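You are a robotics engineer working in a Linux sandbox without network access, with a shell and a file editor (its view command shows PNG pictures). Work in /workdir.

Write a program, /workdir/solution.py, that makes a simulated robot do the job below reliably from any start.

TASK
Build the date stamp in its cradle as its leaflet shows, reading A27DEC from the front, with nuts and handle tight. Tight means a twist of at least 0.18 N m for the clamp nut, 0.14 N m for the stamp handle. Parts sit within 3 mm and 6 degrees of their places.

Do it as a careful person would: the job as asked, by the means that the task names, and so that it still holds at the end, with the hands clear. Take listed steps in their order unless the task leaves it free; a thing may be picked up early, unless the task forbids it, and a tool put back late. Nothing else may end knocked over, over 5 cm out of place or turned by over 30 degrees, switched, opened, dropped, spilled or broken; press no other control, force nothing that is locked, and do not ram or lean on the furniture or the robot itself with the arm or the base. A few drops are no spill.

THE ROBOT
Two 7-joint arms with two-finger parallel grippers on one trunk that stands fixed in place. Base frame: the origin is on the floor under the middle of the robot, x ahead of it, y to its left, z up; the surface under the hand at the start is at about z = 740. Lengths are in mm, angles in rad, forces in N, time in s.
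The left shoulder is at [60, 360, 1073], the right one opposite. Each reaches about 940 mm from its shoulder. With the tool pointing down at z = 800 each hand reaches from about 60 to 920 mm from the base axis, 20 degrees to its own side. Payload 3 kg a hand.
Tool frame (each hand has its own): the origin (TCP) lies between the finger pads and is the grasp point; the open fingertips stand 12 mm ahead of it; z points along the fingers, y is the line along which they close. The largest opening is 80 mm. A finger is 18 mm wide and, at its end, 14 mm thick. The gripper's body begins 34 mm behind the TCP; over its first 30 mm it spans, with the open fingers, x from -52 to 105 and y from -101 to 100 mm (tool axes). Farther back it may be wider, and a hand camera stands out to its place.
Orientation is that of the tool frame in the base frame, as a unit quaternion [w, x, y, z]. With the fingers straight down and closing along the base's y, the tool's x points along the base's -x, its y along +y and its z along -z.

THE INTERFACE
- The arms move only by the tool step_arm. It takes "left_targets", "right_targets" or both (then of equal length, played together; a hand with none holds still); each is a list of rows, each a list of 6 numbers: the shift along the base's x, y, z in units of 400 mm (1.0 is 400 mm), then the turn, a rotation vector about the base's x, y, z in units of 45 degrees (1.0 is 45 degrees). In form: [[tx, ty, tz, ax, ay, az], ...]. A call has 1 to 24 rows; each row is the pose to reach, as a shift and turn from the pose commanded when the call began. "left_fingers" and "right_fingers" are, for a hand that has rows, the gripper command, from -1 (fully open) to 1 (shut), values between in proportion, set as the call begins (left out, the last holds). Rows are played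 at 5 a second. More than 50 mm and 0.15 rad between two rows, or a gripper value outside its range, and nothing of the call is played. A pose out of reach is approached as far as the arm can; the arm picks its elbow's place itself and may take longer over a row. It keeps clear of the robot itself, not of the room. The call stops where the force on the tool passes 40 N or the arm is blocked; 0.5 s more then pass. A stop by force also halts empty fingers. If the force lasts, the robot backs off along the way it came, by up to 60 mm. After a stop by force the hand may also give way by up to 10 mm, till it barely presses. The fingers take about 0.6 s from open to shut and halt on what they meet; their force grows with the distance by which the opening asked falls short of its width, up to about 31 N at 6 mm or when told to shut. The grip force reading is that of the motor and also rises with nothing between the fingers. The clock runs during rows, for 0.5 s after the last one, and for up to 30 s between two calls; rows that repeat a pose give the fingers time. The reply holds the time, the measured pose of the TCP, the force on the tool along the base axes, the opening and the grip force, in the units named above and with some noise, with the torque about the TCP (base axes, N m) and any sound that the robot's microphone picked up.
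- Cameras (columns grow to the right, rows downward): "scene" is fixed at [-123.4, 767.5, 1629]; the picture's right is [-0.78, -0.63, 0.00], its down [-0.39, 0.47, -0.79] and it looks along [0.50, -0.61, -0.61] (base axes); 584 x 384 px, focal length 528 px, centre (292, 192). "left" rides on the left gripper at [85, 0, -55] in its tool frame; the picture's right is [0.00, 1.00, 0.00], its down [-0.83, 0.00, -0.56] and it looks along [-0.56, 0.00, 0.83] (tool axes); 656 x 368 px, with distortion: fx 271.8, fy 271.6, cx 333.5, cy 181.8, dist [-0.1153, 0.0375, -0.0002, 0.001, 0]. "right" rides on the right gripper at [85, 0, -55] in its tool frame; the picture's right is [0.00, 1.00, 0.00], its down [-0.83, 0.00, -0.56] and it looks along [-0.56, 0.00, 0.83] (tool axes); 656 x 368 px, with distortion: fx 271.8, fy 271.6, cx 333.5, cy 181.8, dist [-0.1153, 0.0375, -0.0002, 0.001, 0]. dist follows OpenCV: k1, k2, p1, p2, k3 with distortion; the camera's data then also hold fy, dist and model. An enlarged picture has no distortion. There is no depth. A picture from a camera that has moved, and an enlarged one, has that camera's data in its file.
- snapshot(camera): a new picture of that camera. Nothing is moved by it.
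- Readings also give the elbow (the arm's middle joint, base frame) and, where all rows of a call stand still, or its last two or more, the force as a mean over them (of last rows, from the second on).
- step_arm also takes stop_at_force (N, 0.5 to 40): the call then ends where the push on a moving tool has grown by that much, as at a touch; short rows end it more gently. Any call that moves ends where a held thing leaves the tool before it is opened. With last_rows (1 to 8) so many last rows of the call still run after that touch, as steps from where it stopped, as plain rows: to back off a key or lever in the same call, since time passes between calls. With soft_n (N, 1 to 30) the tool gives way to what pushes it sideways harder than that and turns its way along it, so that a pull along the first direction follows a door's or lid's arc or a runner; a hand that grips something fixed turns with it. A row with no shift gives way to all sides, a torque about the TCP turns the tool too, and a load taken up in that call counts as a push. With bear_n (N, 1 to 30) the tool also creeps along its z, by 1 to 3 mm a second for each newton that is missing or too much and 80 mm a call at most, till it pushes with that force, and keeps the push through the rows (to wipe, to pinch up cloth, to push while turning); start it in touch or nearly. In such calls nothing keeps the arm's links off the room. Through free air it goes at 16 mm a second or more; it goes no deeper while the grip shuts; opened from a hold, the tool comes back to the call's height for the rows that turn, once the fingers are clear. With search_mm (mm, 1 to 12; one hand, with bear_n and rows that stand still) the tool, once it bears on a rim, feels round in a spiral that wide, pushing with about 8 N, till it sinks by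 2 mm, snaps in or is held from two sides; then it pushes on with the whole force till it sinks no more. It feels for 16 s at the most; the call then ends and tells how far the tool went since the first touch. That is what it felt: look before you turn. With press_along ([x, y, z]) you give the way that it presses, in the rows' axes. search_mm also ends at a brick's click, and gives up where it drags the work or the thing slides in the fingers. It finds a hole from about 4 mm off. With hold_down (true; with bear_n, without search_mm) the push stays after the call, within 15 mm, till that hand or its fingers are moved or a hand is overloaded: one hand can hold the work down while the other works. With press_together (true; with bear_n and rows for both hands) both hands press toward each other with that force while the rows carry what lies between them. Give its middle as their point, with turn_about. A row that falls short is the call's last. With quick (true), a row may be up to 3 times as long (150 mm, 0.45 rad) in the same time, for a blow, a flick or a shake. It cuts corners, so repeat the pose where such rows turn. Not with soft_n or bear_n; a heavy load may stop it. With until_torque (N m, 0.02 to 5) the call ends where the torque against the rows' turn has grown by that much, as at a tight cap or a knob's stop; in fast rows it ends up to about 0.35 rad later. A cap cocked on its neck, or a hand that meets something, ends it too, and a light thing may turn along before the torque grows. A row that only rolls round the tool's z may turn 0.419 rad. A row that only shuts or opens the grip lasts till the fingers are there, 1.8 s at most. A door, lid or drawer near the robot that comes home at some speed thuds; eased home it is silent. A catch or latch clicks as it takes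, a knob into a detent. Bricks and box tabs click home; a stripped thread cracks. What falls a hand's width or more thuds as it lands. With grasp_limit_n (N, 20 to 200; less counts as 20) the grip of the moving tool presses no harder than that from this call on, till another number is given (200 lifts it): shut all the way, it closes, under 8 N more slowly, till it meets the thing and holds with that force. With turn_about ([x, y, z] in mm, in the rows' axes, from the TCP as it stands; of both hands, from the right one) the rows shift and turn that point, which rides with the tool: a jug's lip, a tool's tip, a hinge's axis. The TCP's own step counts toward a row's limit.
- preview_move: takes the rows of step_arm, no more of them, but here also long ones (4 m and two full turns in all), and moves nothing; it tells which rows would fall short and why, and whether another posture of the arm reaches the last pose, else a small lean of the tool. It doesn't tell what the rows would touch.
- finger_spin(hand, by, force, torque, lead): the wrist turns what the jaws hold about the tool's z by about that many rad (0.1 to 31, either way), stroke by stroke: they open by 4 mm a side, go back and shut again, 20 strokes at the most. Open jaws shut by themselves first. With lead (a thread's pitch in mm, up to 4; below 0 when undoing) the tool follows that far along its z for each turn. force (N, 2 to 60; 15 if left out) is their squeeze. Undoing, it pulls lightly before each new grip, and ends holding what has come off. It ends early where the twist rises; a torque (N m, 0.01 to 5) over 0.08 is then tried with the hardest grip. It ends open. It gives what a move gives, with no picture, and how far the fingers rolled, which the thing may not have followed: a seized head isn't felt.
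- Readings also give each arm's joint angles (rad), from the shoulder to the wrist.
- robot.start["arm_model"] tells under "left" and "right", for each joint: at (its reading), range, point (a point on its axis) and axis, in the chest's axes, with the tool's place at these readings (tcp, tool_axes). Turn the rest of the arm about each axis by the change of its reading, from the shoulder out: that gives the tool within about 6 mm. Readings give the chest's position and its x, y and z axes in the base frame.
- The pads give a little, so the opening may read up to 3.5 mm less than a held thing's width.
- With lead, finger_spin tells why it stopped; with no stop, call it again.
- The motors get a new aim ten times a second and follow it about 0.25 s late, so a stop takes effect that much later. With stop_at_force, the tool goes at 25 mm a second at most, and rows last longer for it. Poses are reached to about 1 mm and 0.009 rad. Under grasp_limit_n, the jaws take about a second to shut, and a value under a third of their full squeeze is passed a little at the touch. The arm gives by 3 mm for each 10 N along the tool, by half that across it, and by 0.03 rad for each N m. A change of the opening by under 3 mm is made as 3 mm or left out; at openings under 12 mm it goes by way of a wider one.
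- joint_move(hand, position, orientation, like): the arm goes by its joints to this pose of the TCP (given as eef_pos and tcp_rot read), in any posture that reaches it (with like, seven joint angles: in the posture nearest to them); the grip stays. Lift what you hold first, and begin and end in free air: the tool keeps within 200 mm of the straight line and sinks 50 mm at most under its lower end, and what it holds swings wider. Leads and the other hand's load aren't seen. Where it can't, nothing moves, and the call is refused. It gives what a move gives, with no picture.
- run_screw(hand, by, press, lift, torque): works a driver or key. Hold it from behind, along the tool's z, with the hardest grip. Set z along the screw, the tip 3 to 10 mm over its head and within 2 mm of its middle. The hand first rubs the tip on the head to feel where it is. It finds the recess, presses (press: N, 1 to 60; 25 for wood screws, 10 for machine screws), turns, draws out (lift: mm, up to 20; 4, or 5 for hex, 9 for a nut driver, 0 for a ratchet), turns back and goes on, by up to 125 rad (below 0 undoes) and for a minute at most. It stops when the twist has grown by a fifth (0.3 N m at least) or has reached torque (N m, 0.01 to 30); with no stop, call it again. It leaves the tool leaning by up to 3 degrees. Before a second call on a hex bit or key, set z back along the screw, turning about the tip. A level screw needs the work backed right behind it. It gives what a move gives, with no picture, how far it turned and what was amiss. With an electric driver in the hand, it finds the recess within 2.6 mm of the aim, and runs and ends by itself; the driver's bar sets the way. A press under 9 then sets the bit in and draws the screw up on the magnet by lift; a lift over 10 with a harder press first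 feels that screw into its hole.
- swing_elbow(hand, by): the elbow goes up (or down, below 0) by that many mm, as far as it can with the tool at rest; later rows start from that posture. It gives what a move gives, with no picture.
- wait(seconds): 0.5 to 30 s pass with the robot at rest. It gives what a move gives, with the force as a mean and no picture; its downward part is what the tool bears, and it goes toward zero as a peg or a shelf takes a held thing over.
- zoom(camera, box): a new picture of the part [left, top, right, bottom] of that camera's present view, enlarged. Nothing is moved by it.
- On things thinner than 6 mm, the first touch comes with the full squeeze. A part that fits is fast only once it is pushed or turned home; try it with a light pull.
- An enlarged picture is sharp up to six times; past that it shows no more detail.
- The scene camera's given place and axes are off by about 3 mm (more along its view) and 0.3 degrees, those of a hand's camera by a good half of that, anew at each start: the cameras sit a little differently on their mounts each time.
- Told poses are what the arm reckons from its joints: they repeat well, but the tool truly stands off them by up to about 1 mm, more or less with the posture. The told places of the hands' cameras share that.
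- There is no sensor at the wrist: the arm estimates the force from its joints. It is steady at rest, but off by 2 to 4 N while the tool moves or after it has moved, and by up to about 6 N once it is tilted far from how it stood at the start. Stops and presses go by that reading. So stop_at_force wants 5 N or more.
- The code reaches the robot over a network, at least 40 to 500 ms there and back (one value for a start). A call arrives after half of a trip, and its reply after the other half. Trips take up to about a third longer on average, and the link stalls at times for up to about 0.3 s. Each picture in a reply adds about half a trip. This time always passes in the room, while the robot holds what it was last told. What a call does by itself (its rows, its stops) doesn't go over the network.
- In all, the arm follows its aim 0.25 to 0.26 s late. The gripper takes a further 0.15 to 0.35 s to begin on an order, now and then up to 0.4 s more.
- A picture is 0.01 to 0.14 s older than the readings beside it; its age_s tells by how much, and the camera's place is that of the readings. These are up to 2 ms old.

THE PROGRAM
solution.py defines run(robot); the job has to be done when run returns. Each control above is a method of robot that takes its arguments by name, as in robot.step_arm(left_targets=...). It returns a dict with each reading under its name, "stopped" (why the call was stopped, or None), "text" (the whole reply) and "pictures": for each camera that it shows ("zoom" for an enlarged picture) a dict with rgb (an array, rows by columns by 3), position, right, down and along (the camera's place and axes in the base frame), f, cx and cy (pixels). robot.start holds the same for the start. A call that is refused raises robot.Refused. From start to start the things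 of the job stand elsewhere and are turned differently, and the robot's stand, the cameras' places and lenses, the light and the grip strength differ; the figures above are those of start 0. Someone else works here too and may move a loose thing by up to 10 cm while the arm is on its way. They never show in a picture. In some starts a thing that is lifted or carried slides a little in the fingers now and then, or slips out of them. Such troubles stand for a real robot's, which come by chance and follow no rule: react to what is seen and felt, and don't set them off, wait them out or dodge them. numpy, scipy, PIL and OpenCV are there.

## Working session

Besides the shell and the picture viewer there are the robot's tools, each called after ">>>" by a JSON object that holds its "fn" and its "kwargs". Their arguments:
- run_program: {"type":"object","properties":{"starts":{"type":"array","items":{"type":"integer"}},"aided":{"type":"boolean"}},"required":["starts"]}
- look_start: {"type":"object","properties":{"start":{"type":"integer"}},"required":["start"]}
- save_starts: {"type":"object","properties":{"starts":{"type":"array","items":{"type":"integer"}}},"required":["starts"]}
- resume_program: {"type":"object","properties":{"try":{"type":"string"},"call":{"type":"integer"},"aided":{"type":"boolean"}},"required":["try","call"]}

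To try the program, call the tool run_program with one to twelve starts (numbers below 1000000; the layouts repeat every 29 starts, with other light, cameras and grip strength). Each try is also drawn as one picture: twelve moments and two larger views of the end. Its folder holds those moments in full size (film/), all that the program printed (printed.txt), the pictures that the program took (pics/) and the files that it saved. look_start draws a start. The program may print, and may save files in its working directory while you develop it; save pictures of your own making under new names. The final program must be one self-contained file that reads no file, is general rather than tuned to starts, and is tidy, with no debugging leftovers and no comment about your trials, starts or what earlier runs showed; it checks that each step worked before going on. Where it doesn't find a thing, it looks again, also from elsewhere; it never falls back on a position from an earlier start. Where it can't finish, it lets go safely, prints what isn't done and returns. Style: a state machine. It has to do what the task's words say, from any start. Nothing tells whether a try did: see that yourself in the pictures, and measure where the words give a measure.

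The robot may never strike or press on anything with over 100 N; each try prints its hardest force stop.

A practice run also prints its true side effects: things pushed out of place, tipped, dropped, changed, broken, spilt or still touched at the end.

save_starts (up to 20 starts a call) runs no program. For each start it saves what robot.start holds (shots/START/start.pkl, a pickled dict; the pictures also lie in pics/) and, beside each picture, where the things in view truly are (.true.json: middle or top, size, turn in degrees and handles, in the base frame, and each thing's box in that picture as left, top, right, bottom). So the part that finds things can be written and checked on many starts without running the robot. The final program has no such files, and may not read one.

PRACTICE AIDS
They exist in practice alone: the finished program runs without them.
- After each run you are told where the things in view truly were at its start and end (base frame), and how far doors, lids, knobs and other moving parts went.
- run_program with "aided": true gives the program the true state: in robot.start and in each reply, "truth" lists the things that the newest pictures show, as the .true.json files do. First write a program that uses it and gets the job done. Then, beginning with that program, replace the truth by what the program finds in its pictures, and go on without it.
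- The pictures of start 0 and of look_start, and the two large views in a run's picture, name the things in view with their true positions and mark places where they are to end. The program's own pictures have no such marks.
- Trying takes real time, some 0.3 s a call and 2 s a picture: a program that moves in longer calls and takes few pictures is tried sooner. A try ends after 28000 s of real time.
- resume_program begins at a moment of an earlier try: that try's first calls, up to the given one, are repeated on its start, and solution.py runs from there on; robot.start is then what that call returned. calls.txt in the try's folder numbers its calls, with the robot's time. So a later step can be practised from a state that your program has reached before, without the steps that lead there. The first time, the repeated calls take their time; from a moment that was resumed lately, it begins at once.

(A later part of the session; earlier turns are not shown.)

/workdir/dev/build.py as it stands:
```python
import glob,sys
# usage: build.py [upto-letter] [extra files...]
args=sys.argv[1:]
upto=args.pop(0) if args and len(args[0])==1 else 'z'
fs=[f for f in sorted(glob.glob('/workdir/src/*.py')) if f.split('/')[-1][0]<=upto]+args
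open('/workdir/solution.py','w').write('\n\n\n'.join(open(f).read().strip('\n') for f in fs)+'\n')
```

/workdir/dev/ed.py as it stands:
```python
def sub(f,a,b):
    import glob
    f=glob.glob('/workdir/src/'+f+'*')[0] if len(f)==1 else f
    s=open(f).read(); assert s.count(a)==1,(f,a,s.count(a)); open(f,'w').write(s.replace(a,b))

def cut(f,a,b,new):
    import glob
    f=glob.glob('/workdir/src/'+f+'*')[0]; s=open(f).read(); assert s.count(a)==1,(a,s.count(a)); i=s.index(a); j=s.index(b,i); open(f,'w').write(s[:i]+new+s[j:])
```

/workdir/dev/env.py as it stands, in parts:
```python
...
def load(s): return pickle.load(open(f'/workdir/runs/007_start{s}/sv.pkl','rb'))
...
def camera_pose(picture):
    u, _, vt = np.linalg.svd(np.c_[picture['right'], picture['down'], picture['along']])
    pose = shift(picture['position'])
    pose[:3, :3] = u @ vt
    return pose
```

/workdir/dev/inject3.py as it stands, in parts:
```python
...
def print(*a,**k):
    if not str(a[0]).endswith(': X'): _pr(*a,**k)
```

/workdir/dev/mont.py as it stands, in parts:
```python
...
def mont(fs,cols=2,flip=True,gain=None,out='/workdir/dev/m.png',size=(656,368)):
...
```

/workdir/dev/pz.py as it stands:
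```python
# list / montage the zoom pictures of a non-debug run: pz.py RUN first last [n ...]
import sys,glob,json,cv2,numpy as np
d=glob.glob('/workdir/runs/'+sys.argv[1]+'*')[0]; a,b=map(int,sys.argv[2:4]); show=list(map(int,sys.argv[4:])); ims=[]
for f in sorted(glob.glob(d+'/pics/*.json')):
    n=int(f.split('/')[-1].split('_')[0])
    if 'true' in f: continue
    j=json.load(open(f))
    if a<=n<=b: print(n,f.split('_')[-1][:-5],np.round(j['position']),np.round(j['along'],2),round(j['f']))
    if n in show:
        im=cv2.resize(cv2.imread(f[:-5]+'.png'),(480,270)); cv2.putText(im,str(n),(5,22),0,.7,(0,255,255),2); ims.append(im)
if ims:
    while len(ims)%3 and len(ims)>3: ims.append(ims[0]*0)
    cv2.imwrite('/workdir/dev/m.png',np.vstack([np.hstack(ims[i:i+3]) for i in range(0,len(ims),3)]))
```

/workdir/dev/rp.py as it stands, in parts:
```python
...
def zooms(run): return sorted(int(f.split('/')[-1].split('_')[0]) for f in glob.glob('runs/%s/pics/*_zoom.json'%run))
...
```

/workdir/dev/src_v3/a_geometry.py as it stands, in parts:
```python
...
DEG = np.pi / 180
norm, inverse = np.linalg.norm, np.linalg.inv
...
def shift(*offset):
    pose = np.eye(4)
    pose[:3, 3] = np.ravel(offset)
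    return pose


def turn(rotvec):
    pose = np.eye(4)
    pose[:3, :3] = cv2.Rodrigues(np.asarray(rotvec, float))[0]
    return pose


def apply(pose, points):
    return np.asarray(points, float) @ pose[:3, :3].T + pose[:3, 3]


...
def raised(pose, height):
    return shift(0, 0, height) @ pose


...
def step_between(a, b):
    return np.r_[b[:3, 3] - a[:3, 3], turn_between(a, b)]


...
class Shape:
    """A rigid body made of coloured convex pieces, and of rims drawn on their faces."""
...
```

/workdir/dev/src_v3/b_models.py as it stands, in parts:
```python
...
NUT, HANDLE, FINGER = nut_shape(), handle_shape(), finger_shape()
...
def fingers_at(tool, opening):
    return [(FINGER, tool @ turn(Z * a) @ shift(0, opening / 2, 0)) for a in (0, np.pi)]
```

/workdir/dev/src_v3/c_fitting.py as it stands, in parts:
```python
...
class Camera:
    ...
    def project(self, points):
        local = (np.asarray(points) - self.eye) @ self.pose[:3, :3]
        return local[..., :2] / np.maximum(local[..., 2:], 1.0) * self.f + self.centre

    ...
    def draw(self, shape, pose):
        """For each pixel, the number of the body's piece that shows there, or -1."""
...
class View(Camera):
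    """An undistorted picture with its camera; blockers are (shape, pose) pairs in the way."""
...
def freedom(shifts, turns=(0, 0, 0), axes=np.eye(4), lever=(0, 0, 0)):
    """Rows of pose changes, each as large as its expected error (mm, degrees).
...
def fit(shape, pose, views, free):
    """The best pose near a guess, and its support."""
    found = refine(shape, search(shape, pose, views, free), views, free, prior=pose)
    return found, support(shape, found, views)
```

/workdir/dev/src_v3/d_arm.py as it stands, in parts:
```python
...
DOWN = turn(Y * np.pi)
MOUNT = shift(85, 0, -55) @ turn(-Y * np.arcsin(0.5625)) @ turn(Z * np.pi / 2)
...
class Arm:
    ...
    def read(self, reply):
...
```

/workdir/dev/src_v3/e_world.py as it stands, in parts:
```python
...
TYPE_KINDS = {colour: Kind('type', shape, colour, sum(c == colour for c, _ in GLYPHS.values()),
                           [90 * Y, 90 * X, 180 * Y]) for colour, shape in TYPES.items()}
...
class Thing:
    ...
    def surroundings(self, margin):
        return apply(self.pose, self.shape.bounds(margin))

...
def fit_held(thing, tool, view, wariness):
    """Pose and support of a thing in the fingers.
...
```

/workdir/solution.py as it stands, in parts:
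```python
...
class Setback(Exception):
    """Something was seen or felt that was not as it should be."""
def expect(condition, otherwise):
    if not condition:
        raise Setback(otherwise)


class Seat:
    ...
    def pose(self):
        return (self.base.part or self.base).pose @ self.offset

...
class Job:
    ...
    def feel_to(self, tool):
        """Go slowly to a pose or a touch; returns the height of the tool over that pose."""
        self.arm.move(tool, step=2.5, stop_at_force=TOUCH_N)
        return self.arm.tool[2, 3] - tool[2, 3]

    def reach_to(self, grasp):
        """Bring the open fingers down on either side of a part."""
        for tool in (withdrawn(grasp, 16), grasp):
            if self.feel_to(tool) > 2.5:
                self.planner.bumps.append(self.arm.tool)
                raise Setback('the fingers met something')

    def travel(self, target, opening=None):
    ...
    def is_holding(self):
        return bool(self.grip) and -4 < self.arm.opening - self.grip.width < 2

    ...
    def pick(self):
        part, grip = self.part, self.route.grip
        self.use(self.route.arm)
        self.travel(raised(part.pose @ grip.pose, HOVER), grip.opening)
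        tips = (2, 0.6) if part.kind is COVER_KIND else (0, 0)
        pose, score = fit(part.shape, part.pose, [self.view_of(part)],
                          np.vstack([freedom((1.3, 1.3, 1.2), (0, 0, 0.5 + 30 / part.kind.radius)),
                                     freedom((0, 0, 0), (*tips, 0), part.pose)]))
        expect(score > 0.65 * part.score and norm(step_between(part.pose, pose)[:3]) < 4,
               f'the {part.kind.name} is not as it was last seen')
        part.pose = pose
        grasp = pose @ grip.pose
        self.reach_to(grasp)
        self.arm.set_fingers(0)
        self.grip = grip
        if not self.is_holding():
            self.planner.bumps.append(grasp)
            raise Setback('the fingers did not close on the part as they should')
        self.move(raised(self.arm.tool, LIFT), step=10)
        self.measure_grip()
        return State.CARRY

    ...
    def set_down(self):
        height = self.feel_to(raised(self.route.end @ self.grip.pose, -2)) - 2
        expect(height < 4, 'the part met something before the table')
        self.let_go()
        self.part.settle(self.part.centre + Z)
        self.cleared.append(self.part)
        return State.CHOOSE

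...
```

View /workdir/dev/m.png

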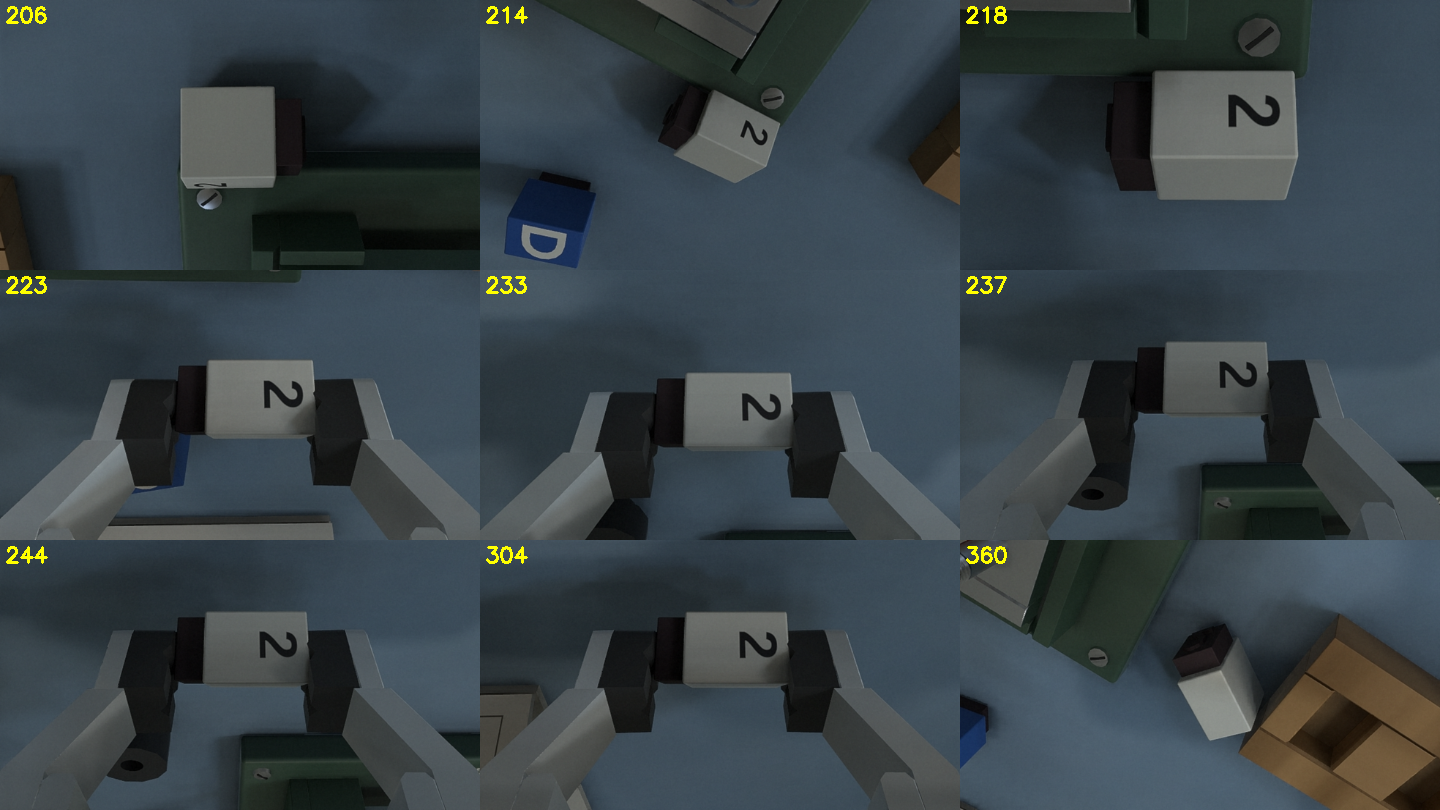

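```bash
cd /workdir && cat dev/rp.py; sed -n '/^class Arm/,$p' src/d_arm.py | sed -n '/def zoom/,$p'; sed -n '/^def support/,$p' src/c_fitting.py
```

```text
# rebuild a world from the pictures of a non-debug run
import sys; ARGS=sys.argv[1:]; sys.argv=sys.argv[:1]
__name__='x'
exec(open('dev/pl2.py').read())
import json
def pic(run,n):
    f=glob.glob('runs/%s/pics/%03d_zoom.json'%(run,n))[0]; j=json.load(open(f)); j['rgb']=cv2.imread(f[:-5]+'.png')[...,::-1]
    T=shift(j['position']); T[:3,:3]=np.transpose([j['right'],j['down'],j['along']])
    u,_,vt=np.linalg.svd(T[:3,:3]); T[:3,:3]=u@vt
    v=View(j,T,fingers_at(T@inverse(MOUNT),80)); v.rgb=j["rgb"]; return v
def zooms(run): return sorted(int(f.split('/')[-1].split('_')[0]) for f in glob.glob('runs/%s/pics/*_zoom.json'%run))
def survey(run):
    vs=[v for v in (pic(run,n) for n in zooms(run)[:16]) if abs(v.eye[2]-1140)<6 and v.f<400][:8]; w=World(); views=[]; w.tints=[]
    for own in (vs[:4],vs[4:]):
        t=table_tint(own); w.tints.append(t); views+=[v.sort_colours(t) for v in own]
    w.map_table(views); w.study(views); return w,views
def desc(t): return '%s %s %s %.2f'%(t.kind.name,t.glyph,np.r_[t.pose[:3,3],heading(t.pose[:3,0])/DEG,np.arccos(np.clip(t.pose[2,2],-1,1))/DEG].round(1),t.score)
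    def zoom(self, frame):
        picture = self.robot.zoom(camera=self.side, box=[int(v) for v in frame])['pictures']['zoom']
        return View(picture, self.tool @ self.mount, fingers_at(self.tool, self.opening))

    def look_around(self):
        return self.zoom(WIDE_FRAME).sort_colours(self.table_tint)

    def look_at(self, points):
        """An enlarged view that just takes in the points."""
        lens = self.lens
        local = apply(inverse(self.tool @ self.mount), points)
        flat = np.clip(local[:, :2] / np.maximum(local[:, 2:], 20), -1.4, 1.4)
        r2 = (flat ** 2).sum(1, keepdims=True)
        uv = flat * (1 + lens['dist'][0] * r2 + lens['dist'][1] * r2 ** 2) * lens['f']
        size = np.array(lens['rgb'].shape[1::-1])
        uv = np.clip(uv + (lens['cx'], lens['cy']), 0, size)
        half = size / 2 * np.clip((np.ptp(uv, axis=0) / size).max(), 1 / 6, 1)
        middle = np.clip((uv.min(0) + uv.max(0)) / 2, half, size - half)
        return self.zoom(np.r_[middle - half, middle + half])

    def calibrate(self):
        """Find how the camera sits on the gripper from pictures of the two open fingers."""
        fingers = [pose for _, pose in fingers_at(np.eye(4), self.opening)]
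        pieces = [(apply(pose, p), colour) for pose in fingers for p, colour in FINGER.pieces]
        views = [self.look_at(apply(self.tool @ pose, box((-14, 14), (-4, 28), (-24, 16))))
                 for pose in fingers]
        for view in views:
            view.blockers = []
        eye = shift(self.mount[:3, 3])
        pair = Shape([(apply(inverse(eye), p), colour) for p, colour in pieces], spacing=0.6)
        seen, score = fit(pair, self.tool @ eye, views, freedom((2.5, 2.5, 2.5), (0.2, 0.2, 0.2)))
        if score > 0.5:
            self.mount = eye @ inverse(seen) @ self.tool @ self.mount
        return score > 0.5
def support(shape, pose, views):
    """How well the pictures' edges bear out a pose, from 0 to 1."""
    scores = []
    for outline in outlines(shape, pose, views):
        slack = max(1.2, 0.3 * outline.view.scale(apply(pose, shape.middle)))
        uv, across, strength = outline.match(pose, int(2 * slack + 0.5))
        scores.append(strength * np.exp(-0.5 * (outline.misses(pose, uv, across) / slack) ** 2))
    return float(np.concatenate(scores).mean()) if scores else 0.0


def fit(shape, pose, views, free):
    """The best pose near a guess, and its support."""
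    found = refine(shape, search(shape, pose, views, free), views, free, prior=pose)
    return found, support(shape, found, views)
```

```bash
cd /workdir && cat > dev/t148.py <<'E'
exec(open('dev/rp.py').read())
run='046_start148'
def cam(n):
    j=json.load(open('runs/%s/pics/%03d_zoom.json'%(run,n))); j['rgb']=cv2.imread('runs/%s/pics/%03d_zoom.png'%(run,n))[...,::-1]
    return j,camera_pose(j)@inverse(MOUNT)
zs=zooms(run); print(zs[:4])
mount=MOUNT
fingers=[p for _,p in fingers_at(np.eye(4),80.1)]
pieces=[(apply(pose,p),c) for pose in fingers for p,c in FINGER.pieces]
vs=[]
for n in zs[:2]:
    j,T=cam(n); vs.append(View(j,T@mount,[]))
eye=shift(mount[:3,3]); pair=Shape([(apply(inverse(eye),p),c) for p,c in pieces],spacing=.6)
seen,s=fit(pair,T@eye,vs,freedom((2.5,)*3,(.2,)*3)); mount=eye@inverse(seen)@T@mount; print(s,step_between(MOUNT,mount)*K)
kind=TYPE_KINDS['white']; ims=[]
for n in (223,233,237,244,304):
    j,T=cam(n); v=View(j,T@mount,fingers_at(T,31)); v.rgb=j['rgb']; res=[]
    for sg in (1,):
      for ang in range(0,180,15):
        for d in (2,8):
          for x in (-3,3):
            g=shift(0,0,16)@turn(X*sg*np.pi/2)@turn(Y*ang*DEG)@raised(DOWN,d)@shift(x,0,0)
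            P=T@inverse(g)
            if (inverse(T)@P)[1,2]<0: P=T@turn(Z*np.pi)@inverse(g)
            fr=freedom((5,.4,5),np.multiply(5,(.2,1.5,.4)),T,P[:3,3]-T[:3,3])
            p,s=fit(kind.shape,P,[v],fr); L=inverse(T)@p
            res.append((round(s,2),tuple(apply(L,(0,0,16)).round()),round(np.arctan2(L[2,0],L[0,0])/DEG%180),p))
    res.sort(key=lambda r:-r[0]); seenk=set(); print(n,end=' ')
    for r in res:
        k=(r[1][2]//3,r[2]//6)
        if k not in seenk and len(seenk)<5: seenk.add(k); print(r[0],np.array(r[1]),r[2],end=' | ')
    print(); ims.append(draw(v,[(kind.shape,res[0][3])],1))
mont(ims[:4],2)
E
python3 dev/t148.py
```

```text
[7, 8, 13, 14]
0.8286311347892736 [ 1.46  0.56 -2.26 -0.06 -0.01  0.05]
223 0.84 [-3.  0. 11.] 59 | 0.74 [ 1.  0. 10.] 50 | 0.58 [-3.  0. 11.] 60 | 0.55 [-1.  0. 12.] 47 | 0.5 [-3.  0.  9.] 70 | 
233 0.86 [-2.  0. 11.] 59 | 0.86 [-2.  0. 12.] 58 | 0.71 [-2.  0. 13.] 53 | 0.71 [-2. -0. 13.] 46 | 0.68 [ 1.  0. 10.] 51 | 
237 0.84 [-2. -0. 11.] 59 | 0.73 [-1.  0. 12.] 52 | 0.7 [-0.  0. 11.] 52 | 0.64 [-1.  0.  5.] 151 | 0.61 [-2.  0. 11.] 60 | 
244 0.84 [-2. -0. 11.] 59 | 0.74 [-1.  0. 12.] 52 | 0.69 [-1.  0. 11.] 52 | 0.6 [-1.  0.  5.] 152 | 0.6 [-0.  0.  4.] 162 | 
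304 0.86 [-2. -0. 11.] 59 | 0.74 [-2.  0. 12.] 52 | 0.72 [-1. -0. 13.] 46 | 0.69 [ 1.  0. 10.] 50 | 0.65 [-2. -0. 11.] 60 | 
```

```bash
cd /workdir && cat >> dev/t148.py <<'E'
def show(p,T):
    L=inverse(T)@p; return apply(L,(0,0,16)).round(1),round(np.arctan2(L[2,0],L[0,0])/DEG%180)
G=inverse(T)@res[0][3]
for n in (223,233,237):
  for op in (30,31.5):
    j,T=cam(n); v=View(j,T@mount,fingers_at(T,op))
    for name,L in (('true',G),('quarter',G@turn(Z*np.pi/2)),('quarter-4',shift(0,0,-4)@G@turn(Z*np.pi/2))):
        th=Thing(kind,T@L); p,s=fit_held(th,T,v,.04)
        uv=v.project(th.surroundings(12))
        print(n,op,name,show(th.pose,T),'->',show(p,T),round(s,2),uv.min(0).round(),uv.max(0).round())
E
sed -i 's/for n in (223,233,237,244,304):/for n in (223,):/' dev/t148.py; python3 dev/t148.py
```

```text
[7, 8, 13, 14]
0.8286311347892736 [ 1.46  0.56 -2.26 -0.06 -0.01  0.05]
223 0.84 [-3.  0. 11.] 59 | 0.74 [ 1.  0. 10.] 50 | 0.58 [-3.  0. 11.] 60 | 0.55 [-1.  0. 12.] 47 | 0.5 [-3.  0.  9.] 70 | 
223 30 true (array([-2.6,  0. , 11.5]), 59) -> (array([-2.6,  0. , 11.5]), 59) 0.84 [114.  31.] [548. 324.]
223 30 quarter (array([-2.6,  0. , 11.5]), 149) -> (array([-1.8,  0.1,  6.5]), 149) 0.53 [119.  16.] [543. 355.]
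223 30 quarter-4 (array([-2.6,  0. ,  7.5]), 149) -> (array([-2.5,  0. ,  7.1]), 149) 0.51 [110.  31.] [552. 389.]
223 31.5 true (array([-2.6,  0. , 11.5]), 59) -> (array([-2.6,  0. , 11.5]), 59) 0.84 [114.  31.] [548. 324.]
223 31.5 quarter (array([-2.6,  0. , 11.5]), 149) -> (array([-1.8,  0.1,  6.5]), 149) 0.53 [119.  16.] [543. 355.]
223 31.5 quarter-4 (array([-2.6,  0. ,  7.5]), 149) -> (array([-2.5,  0. ,  7.1]), 149) 0.51 [110.  31.] [552. 389.]
233 30 true (array([-2.6,  0. , 11.5]), 59) -> (array([-2.6,  0. , 11.6]), 59) 0.86 [112.  49.] [545. 340.]
233 30 quarter (array([-2.6,  0. , 11.5]), 149) -> (array([-1.4,  0.1,  6.2]), 149) 0.51 [118.  35.] [539. 372.]
233 30 quarter-4 (array([-2.6,  0. ,  7.5]), 149) -> (array([-2.5,  0. ,  7.2]), 149) 0.49 [108.  50.] [549. 406.]
233 31.5 true (array([-2.6,  0. , 11.5]), 59) -> (array([-2.6,  0. , 11.6]), 59) 0.85 [112.  49.] [545. 340.]
233 31.5 quarter (array([-2.6,  0. , 11.5]), 149) -> (array([-1.4,  0.1,  6.2]), 149) 0.51 [118.  35.] [539. 372.]
233 31.5 quarter-4 (array([-2.6,  0. ,  7.5]), 149) -> (array([-2.5,  0. ,  7.2]), 149) 0.48 [108.  50.] [549. 406.]
237 30 true (array([-2.6,  0. , 11.5]), 59) -> (array([-2.6,  0. , 11.5]), 59) 0.83 [118.   9.] [535. 290.]
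237 30 quarter (array([-2.6,  0. , 11.5]), 149) -> (array([-1. ,  0.1,  4.7]), 161) 0.6 [123.  -4.] [530. 321.]
237 30 quarter-4 (array([-2.6,  0. ,  7.5]), 149) -> (array([-0.7,  0.1,  4.5]), 161) 0.61 [114.  10.] [538. 353.]
237 31.5 true (array([-2.6,  0. , 11.5]), 59) -> (array([-2.6,  0. , 11.5]), 59) 0.83 [118.   9.] [535. 290.]
237 31.5 quarter (array([-2.6,  0. , 11.5]), 149) -> (array([-0.9,  0.1,  4.6]), 161) 0.59 [123.  -4.] [530. 321.]
237 31.5 quarter-4 (array([-2.6,  0. ,  7.5]), 149) -> (array([-0.7,  0.1,  4.4]), 161) 0.6 [114.  10.] [538. 353.]
```

```bash
cd /workdir && grep -v "s step_arm$\|s joint_move$\|s zoom$\|s finger_spin$" runs/046_start150/calls.txt | head; ls runs/046_start150; python3 dev/pz.py 046_start150 230 470 | awk '{printf "%s | ", $0; if (NR%3==0) print ""}' | sed 's/  */ /g; s/zoom //g; s/\. / /g'
```

```text
1 0.1 s snapshot
2 0.2 s snapshot
calls.txt
film
film.png
pics
printed.txt
solution.py
230 [735 140 895.] [ 0 -0.56 -0.83] 308 | 231 [735 140 895.] [ 0 -0.56 -0.83] 1046 | 236 [582 153 910.] [ 0.56 0 -0.83] 315 | 
237 [582 153 910.] [ 0.56 0 -0.83] 750 | 240 [589 109 884.] [ 0.48 0.3 -0.83] 1080 | 246 [588 109 869.] [ 0.48 0.3 -0.83] 568 | 
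253 [736 119 880.] [ 0 -0.56 -0.83] 568 | 258 [736 119 883.] [-0 -0.55 -0.83] 584 | 259 [736 119 883.] [-0 -0.55 -0.83] 263 | 
264 [736 120 903.] [ 0 -0.56 -0.83] 288 | 265 [736 120 903.] [-0 -0.56 -0.83] 1092 | 270 [729 162 910.] [ 0.49 0.28 -0.83] 315 | 
271 [729 162 910.] [ 0.49 0.28 -0.83] 771 | 275 [746 137 883.] [ 0.35 0.44 -0.83] 1086 | 280 [747 137 869.] [ 0.35 0.44 -0.83] 568 | 
289 [ 792 297 1000.] [-0 -0.56 -0.83] 315 | 294 [ 679 104 1000.] [ 0.48 0.28 -0.83] 315 | 302 [ 873 119 1014.] [-0.4 0.16 -0.9 ] 315 | 
309 [703 45 884.] [ 0.63 0.41 -0.66] 315 | 310 [703 46 884.] [ 0.63 0.41 -0.66] 709 | 318 [840 178 909.] [-0.33 -0.43 -0.84] 315 | 
319 [840 178 909.] [-0.33 -0.43 -0.84] 736 | 329 [754 -63 967.] [ 0.14 0.71 -0.69] 315 | 339 [644 219 960.] [ 0.62 -0.42 -0.66] 315 | 
343 [644 4 960.] [ 0.63 0.41 -0.66] 315 | 351 [844 83 917.] [-0.4 0.15 -0.9 ] 315 | 352 [844 83 917.] [-0.4 0.15 -0.9 ] 732 | 
358 [728 208 882.] [ 0.42 -0.63 -0.66] 315 | 359 [728 208 882.] [ 0.42 -0.63 -0.66] 776 | 365 [697 100 897.] [ 0.64 0.13 -0.76] 315 | 
366 [697 100 897.] [ 0.64 0.13 -0.76] 783 | 374 [813 52 916.] [-0.23 0.33 -0.92] 315 | 375 [813 52 916.] [-0.23 0.33 -0.92] 731 | 
386 [838 240 898.] [-0.14 -0.64 -0.76] 315 | 387 [838 240 898.] [-0.14 -0.64 -0.76] 746 | 390 [799 250 888.] [ 0.14 -0.71 -0.69] 315 | 
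391 [799 250 888.] [ 0.14 -0.71 -0.69] 829 | 396 [694 72 878.] [ 0.69 0.28 -0.67] 315 | 397 [694 72 878.] [ 0.69 0.28 -0.67] 715 | 
405 [871 191 886.] [-0.49 -0.49 -0.73] 315 | 406 [871 191 886.] [-0.49 -0.49 -0.73] 697 | 412 [707 179 876.] [ 0.63 -0.42 -0.66] 315 | 
413 [707 179 876.] [ 0.63 -0.42 -0.66] 795 | 427 [873 76 903.] [-0.34 0.43 -0.84] 315 | 428 [873 76 903.] [-0.34 0.43 -0.84] 845 | 
433 [785 273 854.] [ 0.25 -0.82 -0.52] 315 | 434 [785 273 853.] [ 0.25 -0.82 -0.52] 853 | 440 [904 118 882.] [-0.39 0.13 -0.91] 998 | 
446 [903 117 867.] [-0.39 0.13 -0.91] 539 | 454 [558 55 851.] [ 0.3 -0.29 -0.91] 543 | 463 [533 0 902.] [ 0.56 -0 -0.83] 315 | 
464 [533 0 902.] [ 0.56 -0 -0.83] 698 | 468 [573 106 878.] [ 0.28 -0.69 -0.67] 315 | 469 [573 106 878.] [ 0.28 -0.69 -0.67] 791 | 
```

```bash
cd /workdir && python3 dev/pz.py 046_start150 -1 -1 310 319 352 375 387 391 413 428 434; sed -n '/def play/,/def zoom/p' src/d_arm.py; sed -n '376,432p' runs/046_start150/calls.txt | awk '{printf "%s %s %s | ",$1,$2,substr($4,1,2)}'
```

```text
    def play(self, poses, opening=None, **options):
        """Go through poses, a row each; returns why the arm was stopped, or None."""
        if opening is not None:
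            options[f'{self.side}_fingers'] = float(np.clip(1 - 2 * opening / WIDEST, -1, 1))
        for first in range(0, len(poses), 23):
            part = poses[first:first + 23]
            stopped = self.read(self.robot.step_arm(**self.rows(part), **options))['stopped']
            miss = step_between(part[-1], self.tool)
            if stopped or norm(miss[:3]) > 8 or norm(miss[3:]) > 0.06:
                return stopped or 'the arm fell short'
        return None

    def move(self, *waypoints, step=40.0, **options):
        return self.play(self.path(waypoints, step), **options)

    def swing_to(self, target):
        """Go through free air in stages by the joints; the elbow stays up and off the walls."""
        for tool in self.path([target], step=200, angle=0.8)[:-1]:
            like = self.joints * [0, 1, 0, 1, 0, 1, 0] + [0.1, 0, -0.1, 0, 0, 0, 0]
            like[0] -= self.sign * heading(apply(tool, -TOOL_LENGTH * Z) - self.shoulder)
            like[5:] = self.posture(tool)[1:]
            in_reach = self.strain(tool, 8) < np.inf
            stopped = self.by_joints(tool, like) if in_reach else self.move(tool)
            if stopped:
                return stopped
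        return None

    def by_joints(self, tool, like):
        orientation = np.roll(Rotation.from_matrix(tool[:3, :3]).as_quat(), 1)
        try:
            return self.read(self.robot.joint_move(
                hand=self.side, position=tool[:3, 3].tolist(), orientation=orientation.tolist(),
                like=like.tolist()))['stopped']
        except self.robot.Refused:
            return self.move(tool)

    def set_fingers(self, opening):
        self.play([self.tool] * 5, opening, grasp_limit_n=100)

    def zoom(self, frame):
376 595.0 st | 377 596.5 jo | 378 598.1 jo | 379 599.6 jo | 380 601.0 jo | 381 602.5 jo | 382 603.9 st | 383 604.0 zo | 384 604.2 zo | 385 606.1 jo | 386 607.5 jo | 387 608.8 jo | 388 610.2 st | 389 610.3 zo | 390 610.5 zo | 391 617.0 st | 392 618.4 jo | 393 619.8 jo | 394 621.2 jo | 395 623.2 st | 396 623.3 zo | 397 627.3 st | 398 629.5 st | 399 631.3 st | 400 632.9 st | 401 633.0 zo | 402 640.2 jo | 403 641.6 jo | 404 643.1 jo | 405 644.6 jo | 406 646.0 jo | 407 648.1 jo | 408 650.0 st | 409 650.1 zo | 410 653.4 st | 411 655.5 st | 412 657.1 st | 413 658.4 st | 414 659.9 jo | 415 661.2 jo | 416 663.1 st | 417 663.1 zo | 418 663.4 zo | 419 665.3 jo | 420 667.0 jo | 421 668.4 st | 422 668.5 zo | 423 668.8 zo | 424 676.1 jo | 425 677.9 jo | 426 679.3 jo | 427 680.8 st | 428 682.9 jo | 429 684.5 jo | 430 687.1 jo | 431 688.6 jo | 432 690.2 st | 
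```

View /workdir/dev/m.png

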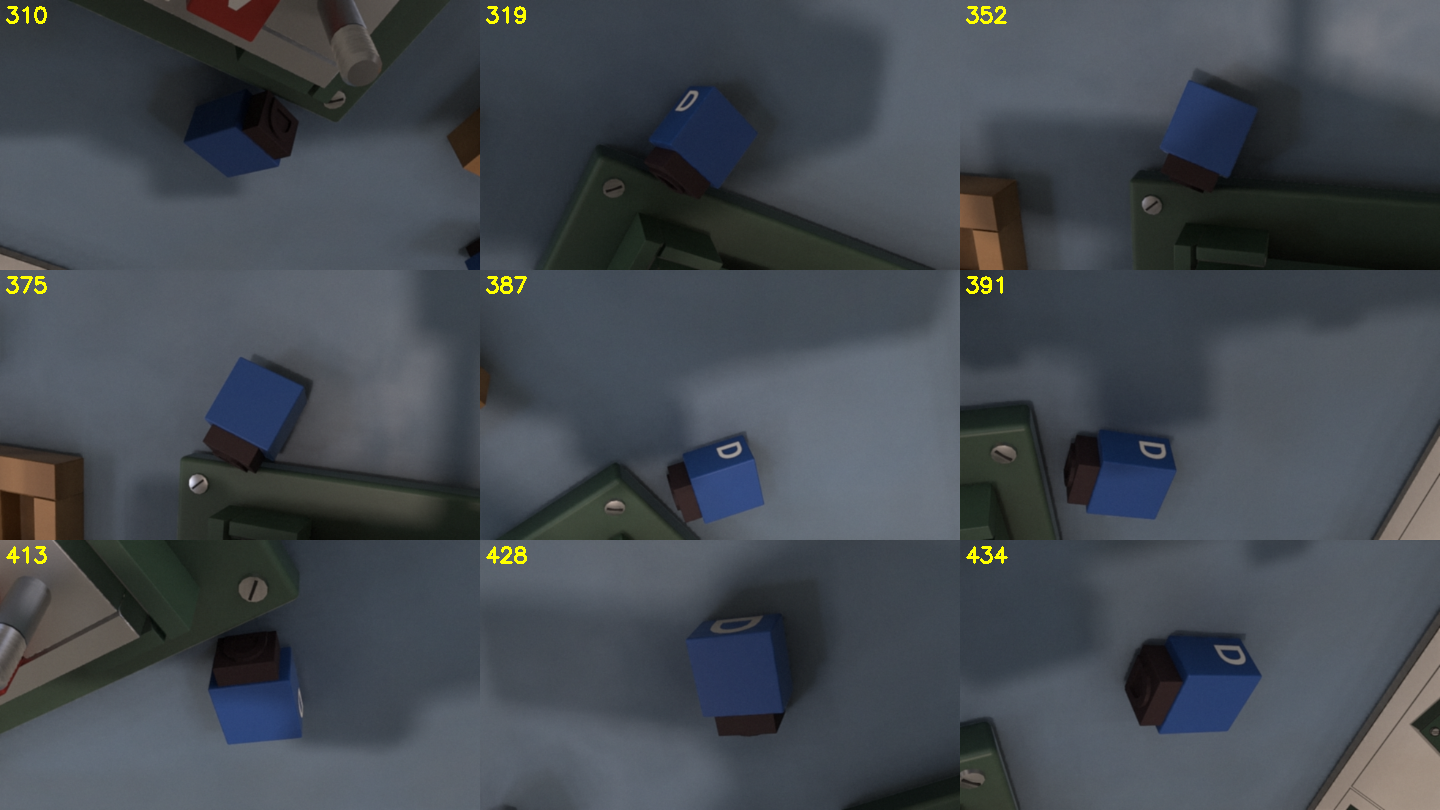

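```bash
cd /workdir && python3 - <<'E'
exec(open('dev/ed.py').read())
sub('g', """        if not self.is_holding():
            self.planner.bumps.append(grasp)
            raise Setback('the fingers did not close on the part as they should')
""", """        self.expect_here(self.is_holding(), 'the fingers did not close on the part as they should')
""")
sub('g', """            if self.feel_to(tool) > 2.5:
                self.planner.bumps.append(self.arm.tool)
                raise Setback('the fingers met something')
""", """            self.expect_here(self.feel_to(tool) < 2.5, 'the fingers met something')
""")
sub('g', """    def reach_to(self, grasp):
""", """    def expect_here(self, condition, otherwise):
        \"\"\"As expect; after a setback the planner shuns the hand's present pose.\"\"\"
        if not condition:
            self.planner.bumps.append(self.arm.tool)
            raise Setback(otherwise)

    def reach_to(self, grasp):
""")
sub('g', """        expect(height < 4, 'the part met something before the table')
""", """        self.expect_here(height < 10, 'the part met something before the table')
""")
E
awk 'length>100' src/*.py; python3 dev/build.py; python3 -m py_compile solution.py; rm -rf __pycache__; wc -l solution.py; cp solution.py dev/final_v4.py; rm -rf dev/src_v4; cp -r src dev/src_v4; sed -n 1,60p solution.py
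```

```text
2124 solution.py
"""Build the date stamp in its cradle: frame, types, clear cover, clamp nuts and handle.

The hand cameras find the parts by fitting models of their edges to the pictures. A planner
picks the arm and the grip for each part, with stopovers on the table where it has to be taken
anew. The state machine Job, at the end of the file, works through the leaflet's steps and
checks each one by sight and feel.
"""

import copy
import enum
import functools
import itertools
import re
from collections import namedtuple

import cv2
import numpy as np
from scipy import ndimage
from scipy.spatial import ConvexHull
from scipy.spatial.transform import Rotation

# ---------------------------------------------------------------------------
# Poses are 4 x 4 matrices; lengths are in mm and angles in rad.
# ---------------------------------------------------------------------------

X, Y, Z = np.eye(3)
DEG = np.pi / 180
norm, inverse = np.linalg.norm, np.linalg.inv


def unit(v):
    v = np.asarray(v, float)
    return v / np.maximum(norm(v, axis=-1, keepdims=True), 1e-12)


def dot(a, b):
    return (a * b).sum(-1)


def shift(*offset):
    pose = np.eye(4)
    pose[:3, 3] = np.ravel(offset)
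    return pose


def turn(rotvec):
    pose = np.eye(4)
    pose[:3, :3] = cv2.Rodrigues(np.asarray(rotvec, float))[0]
    return pose


def apply(pose, points):
    return np.asarray(points, float) @ pose[:3, :3].T + pose[:3, 3]


def apply_each(poses, points):
    return points @ poses[:, :3, :3].transpose(0, 2, 1) + poses[:, None, :3, 3]


def attitude(pose):
```

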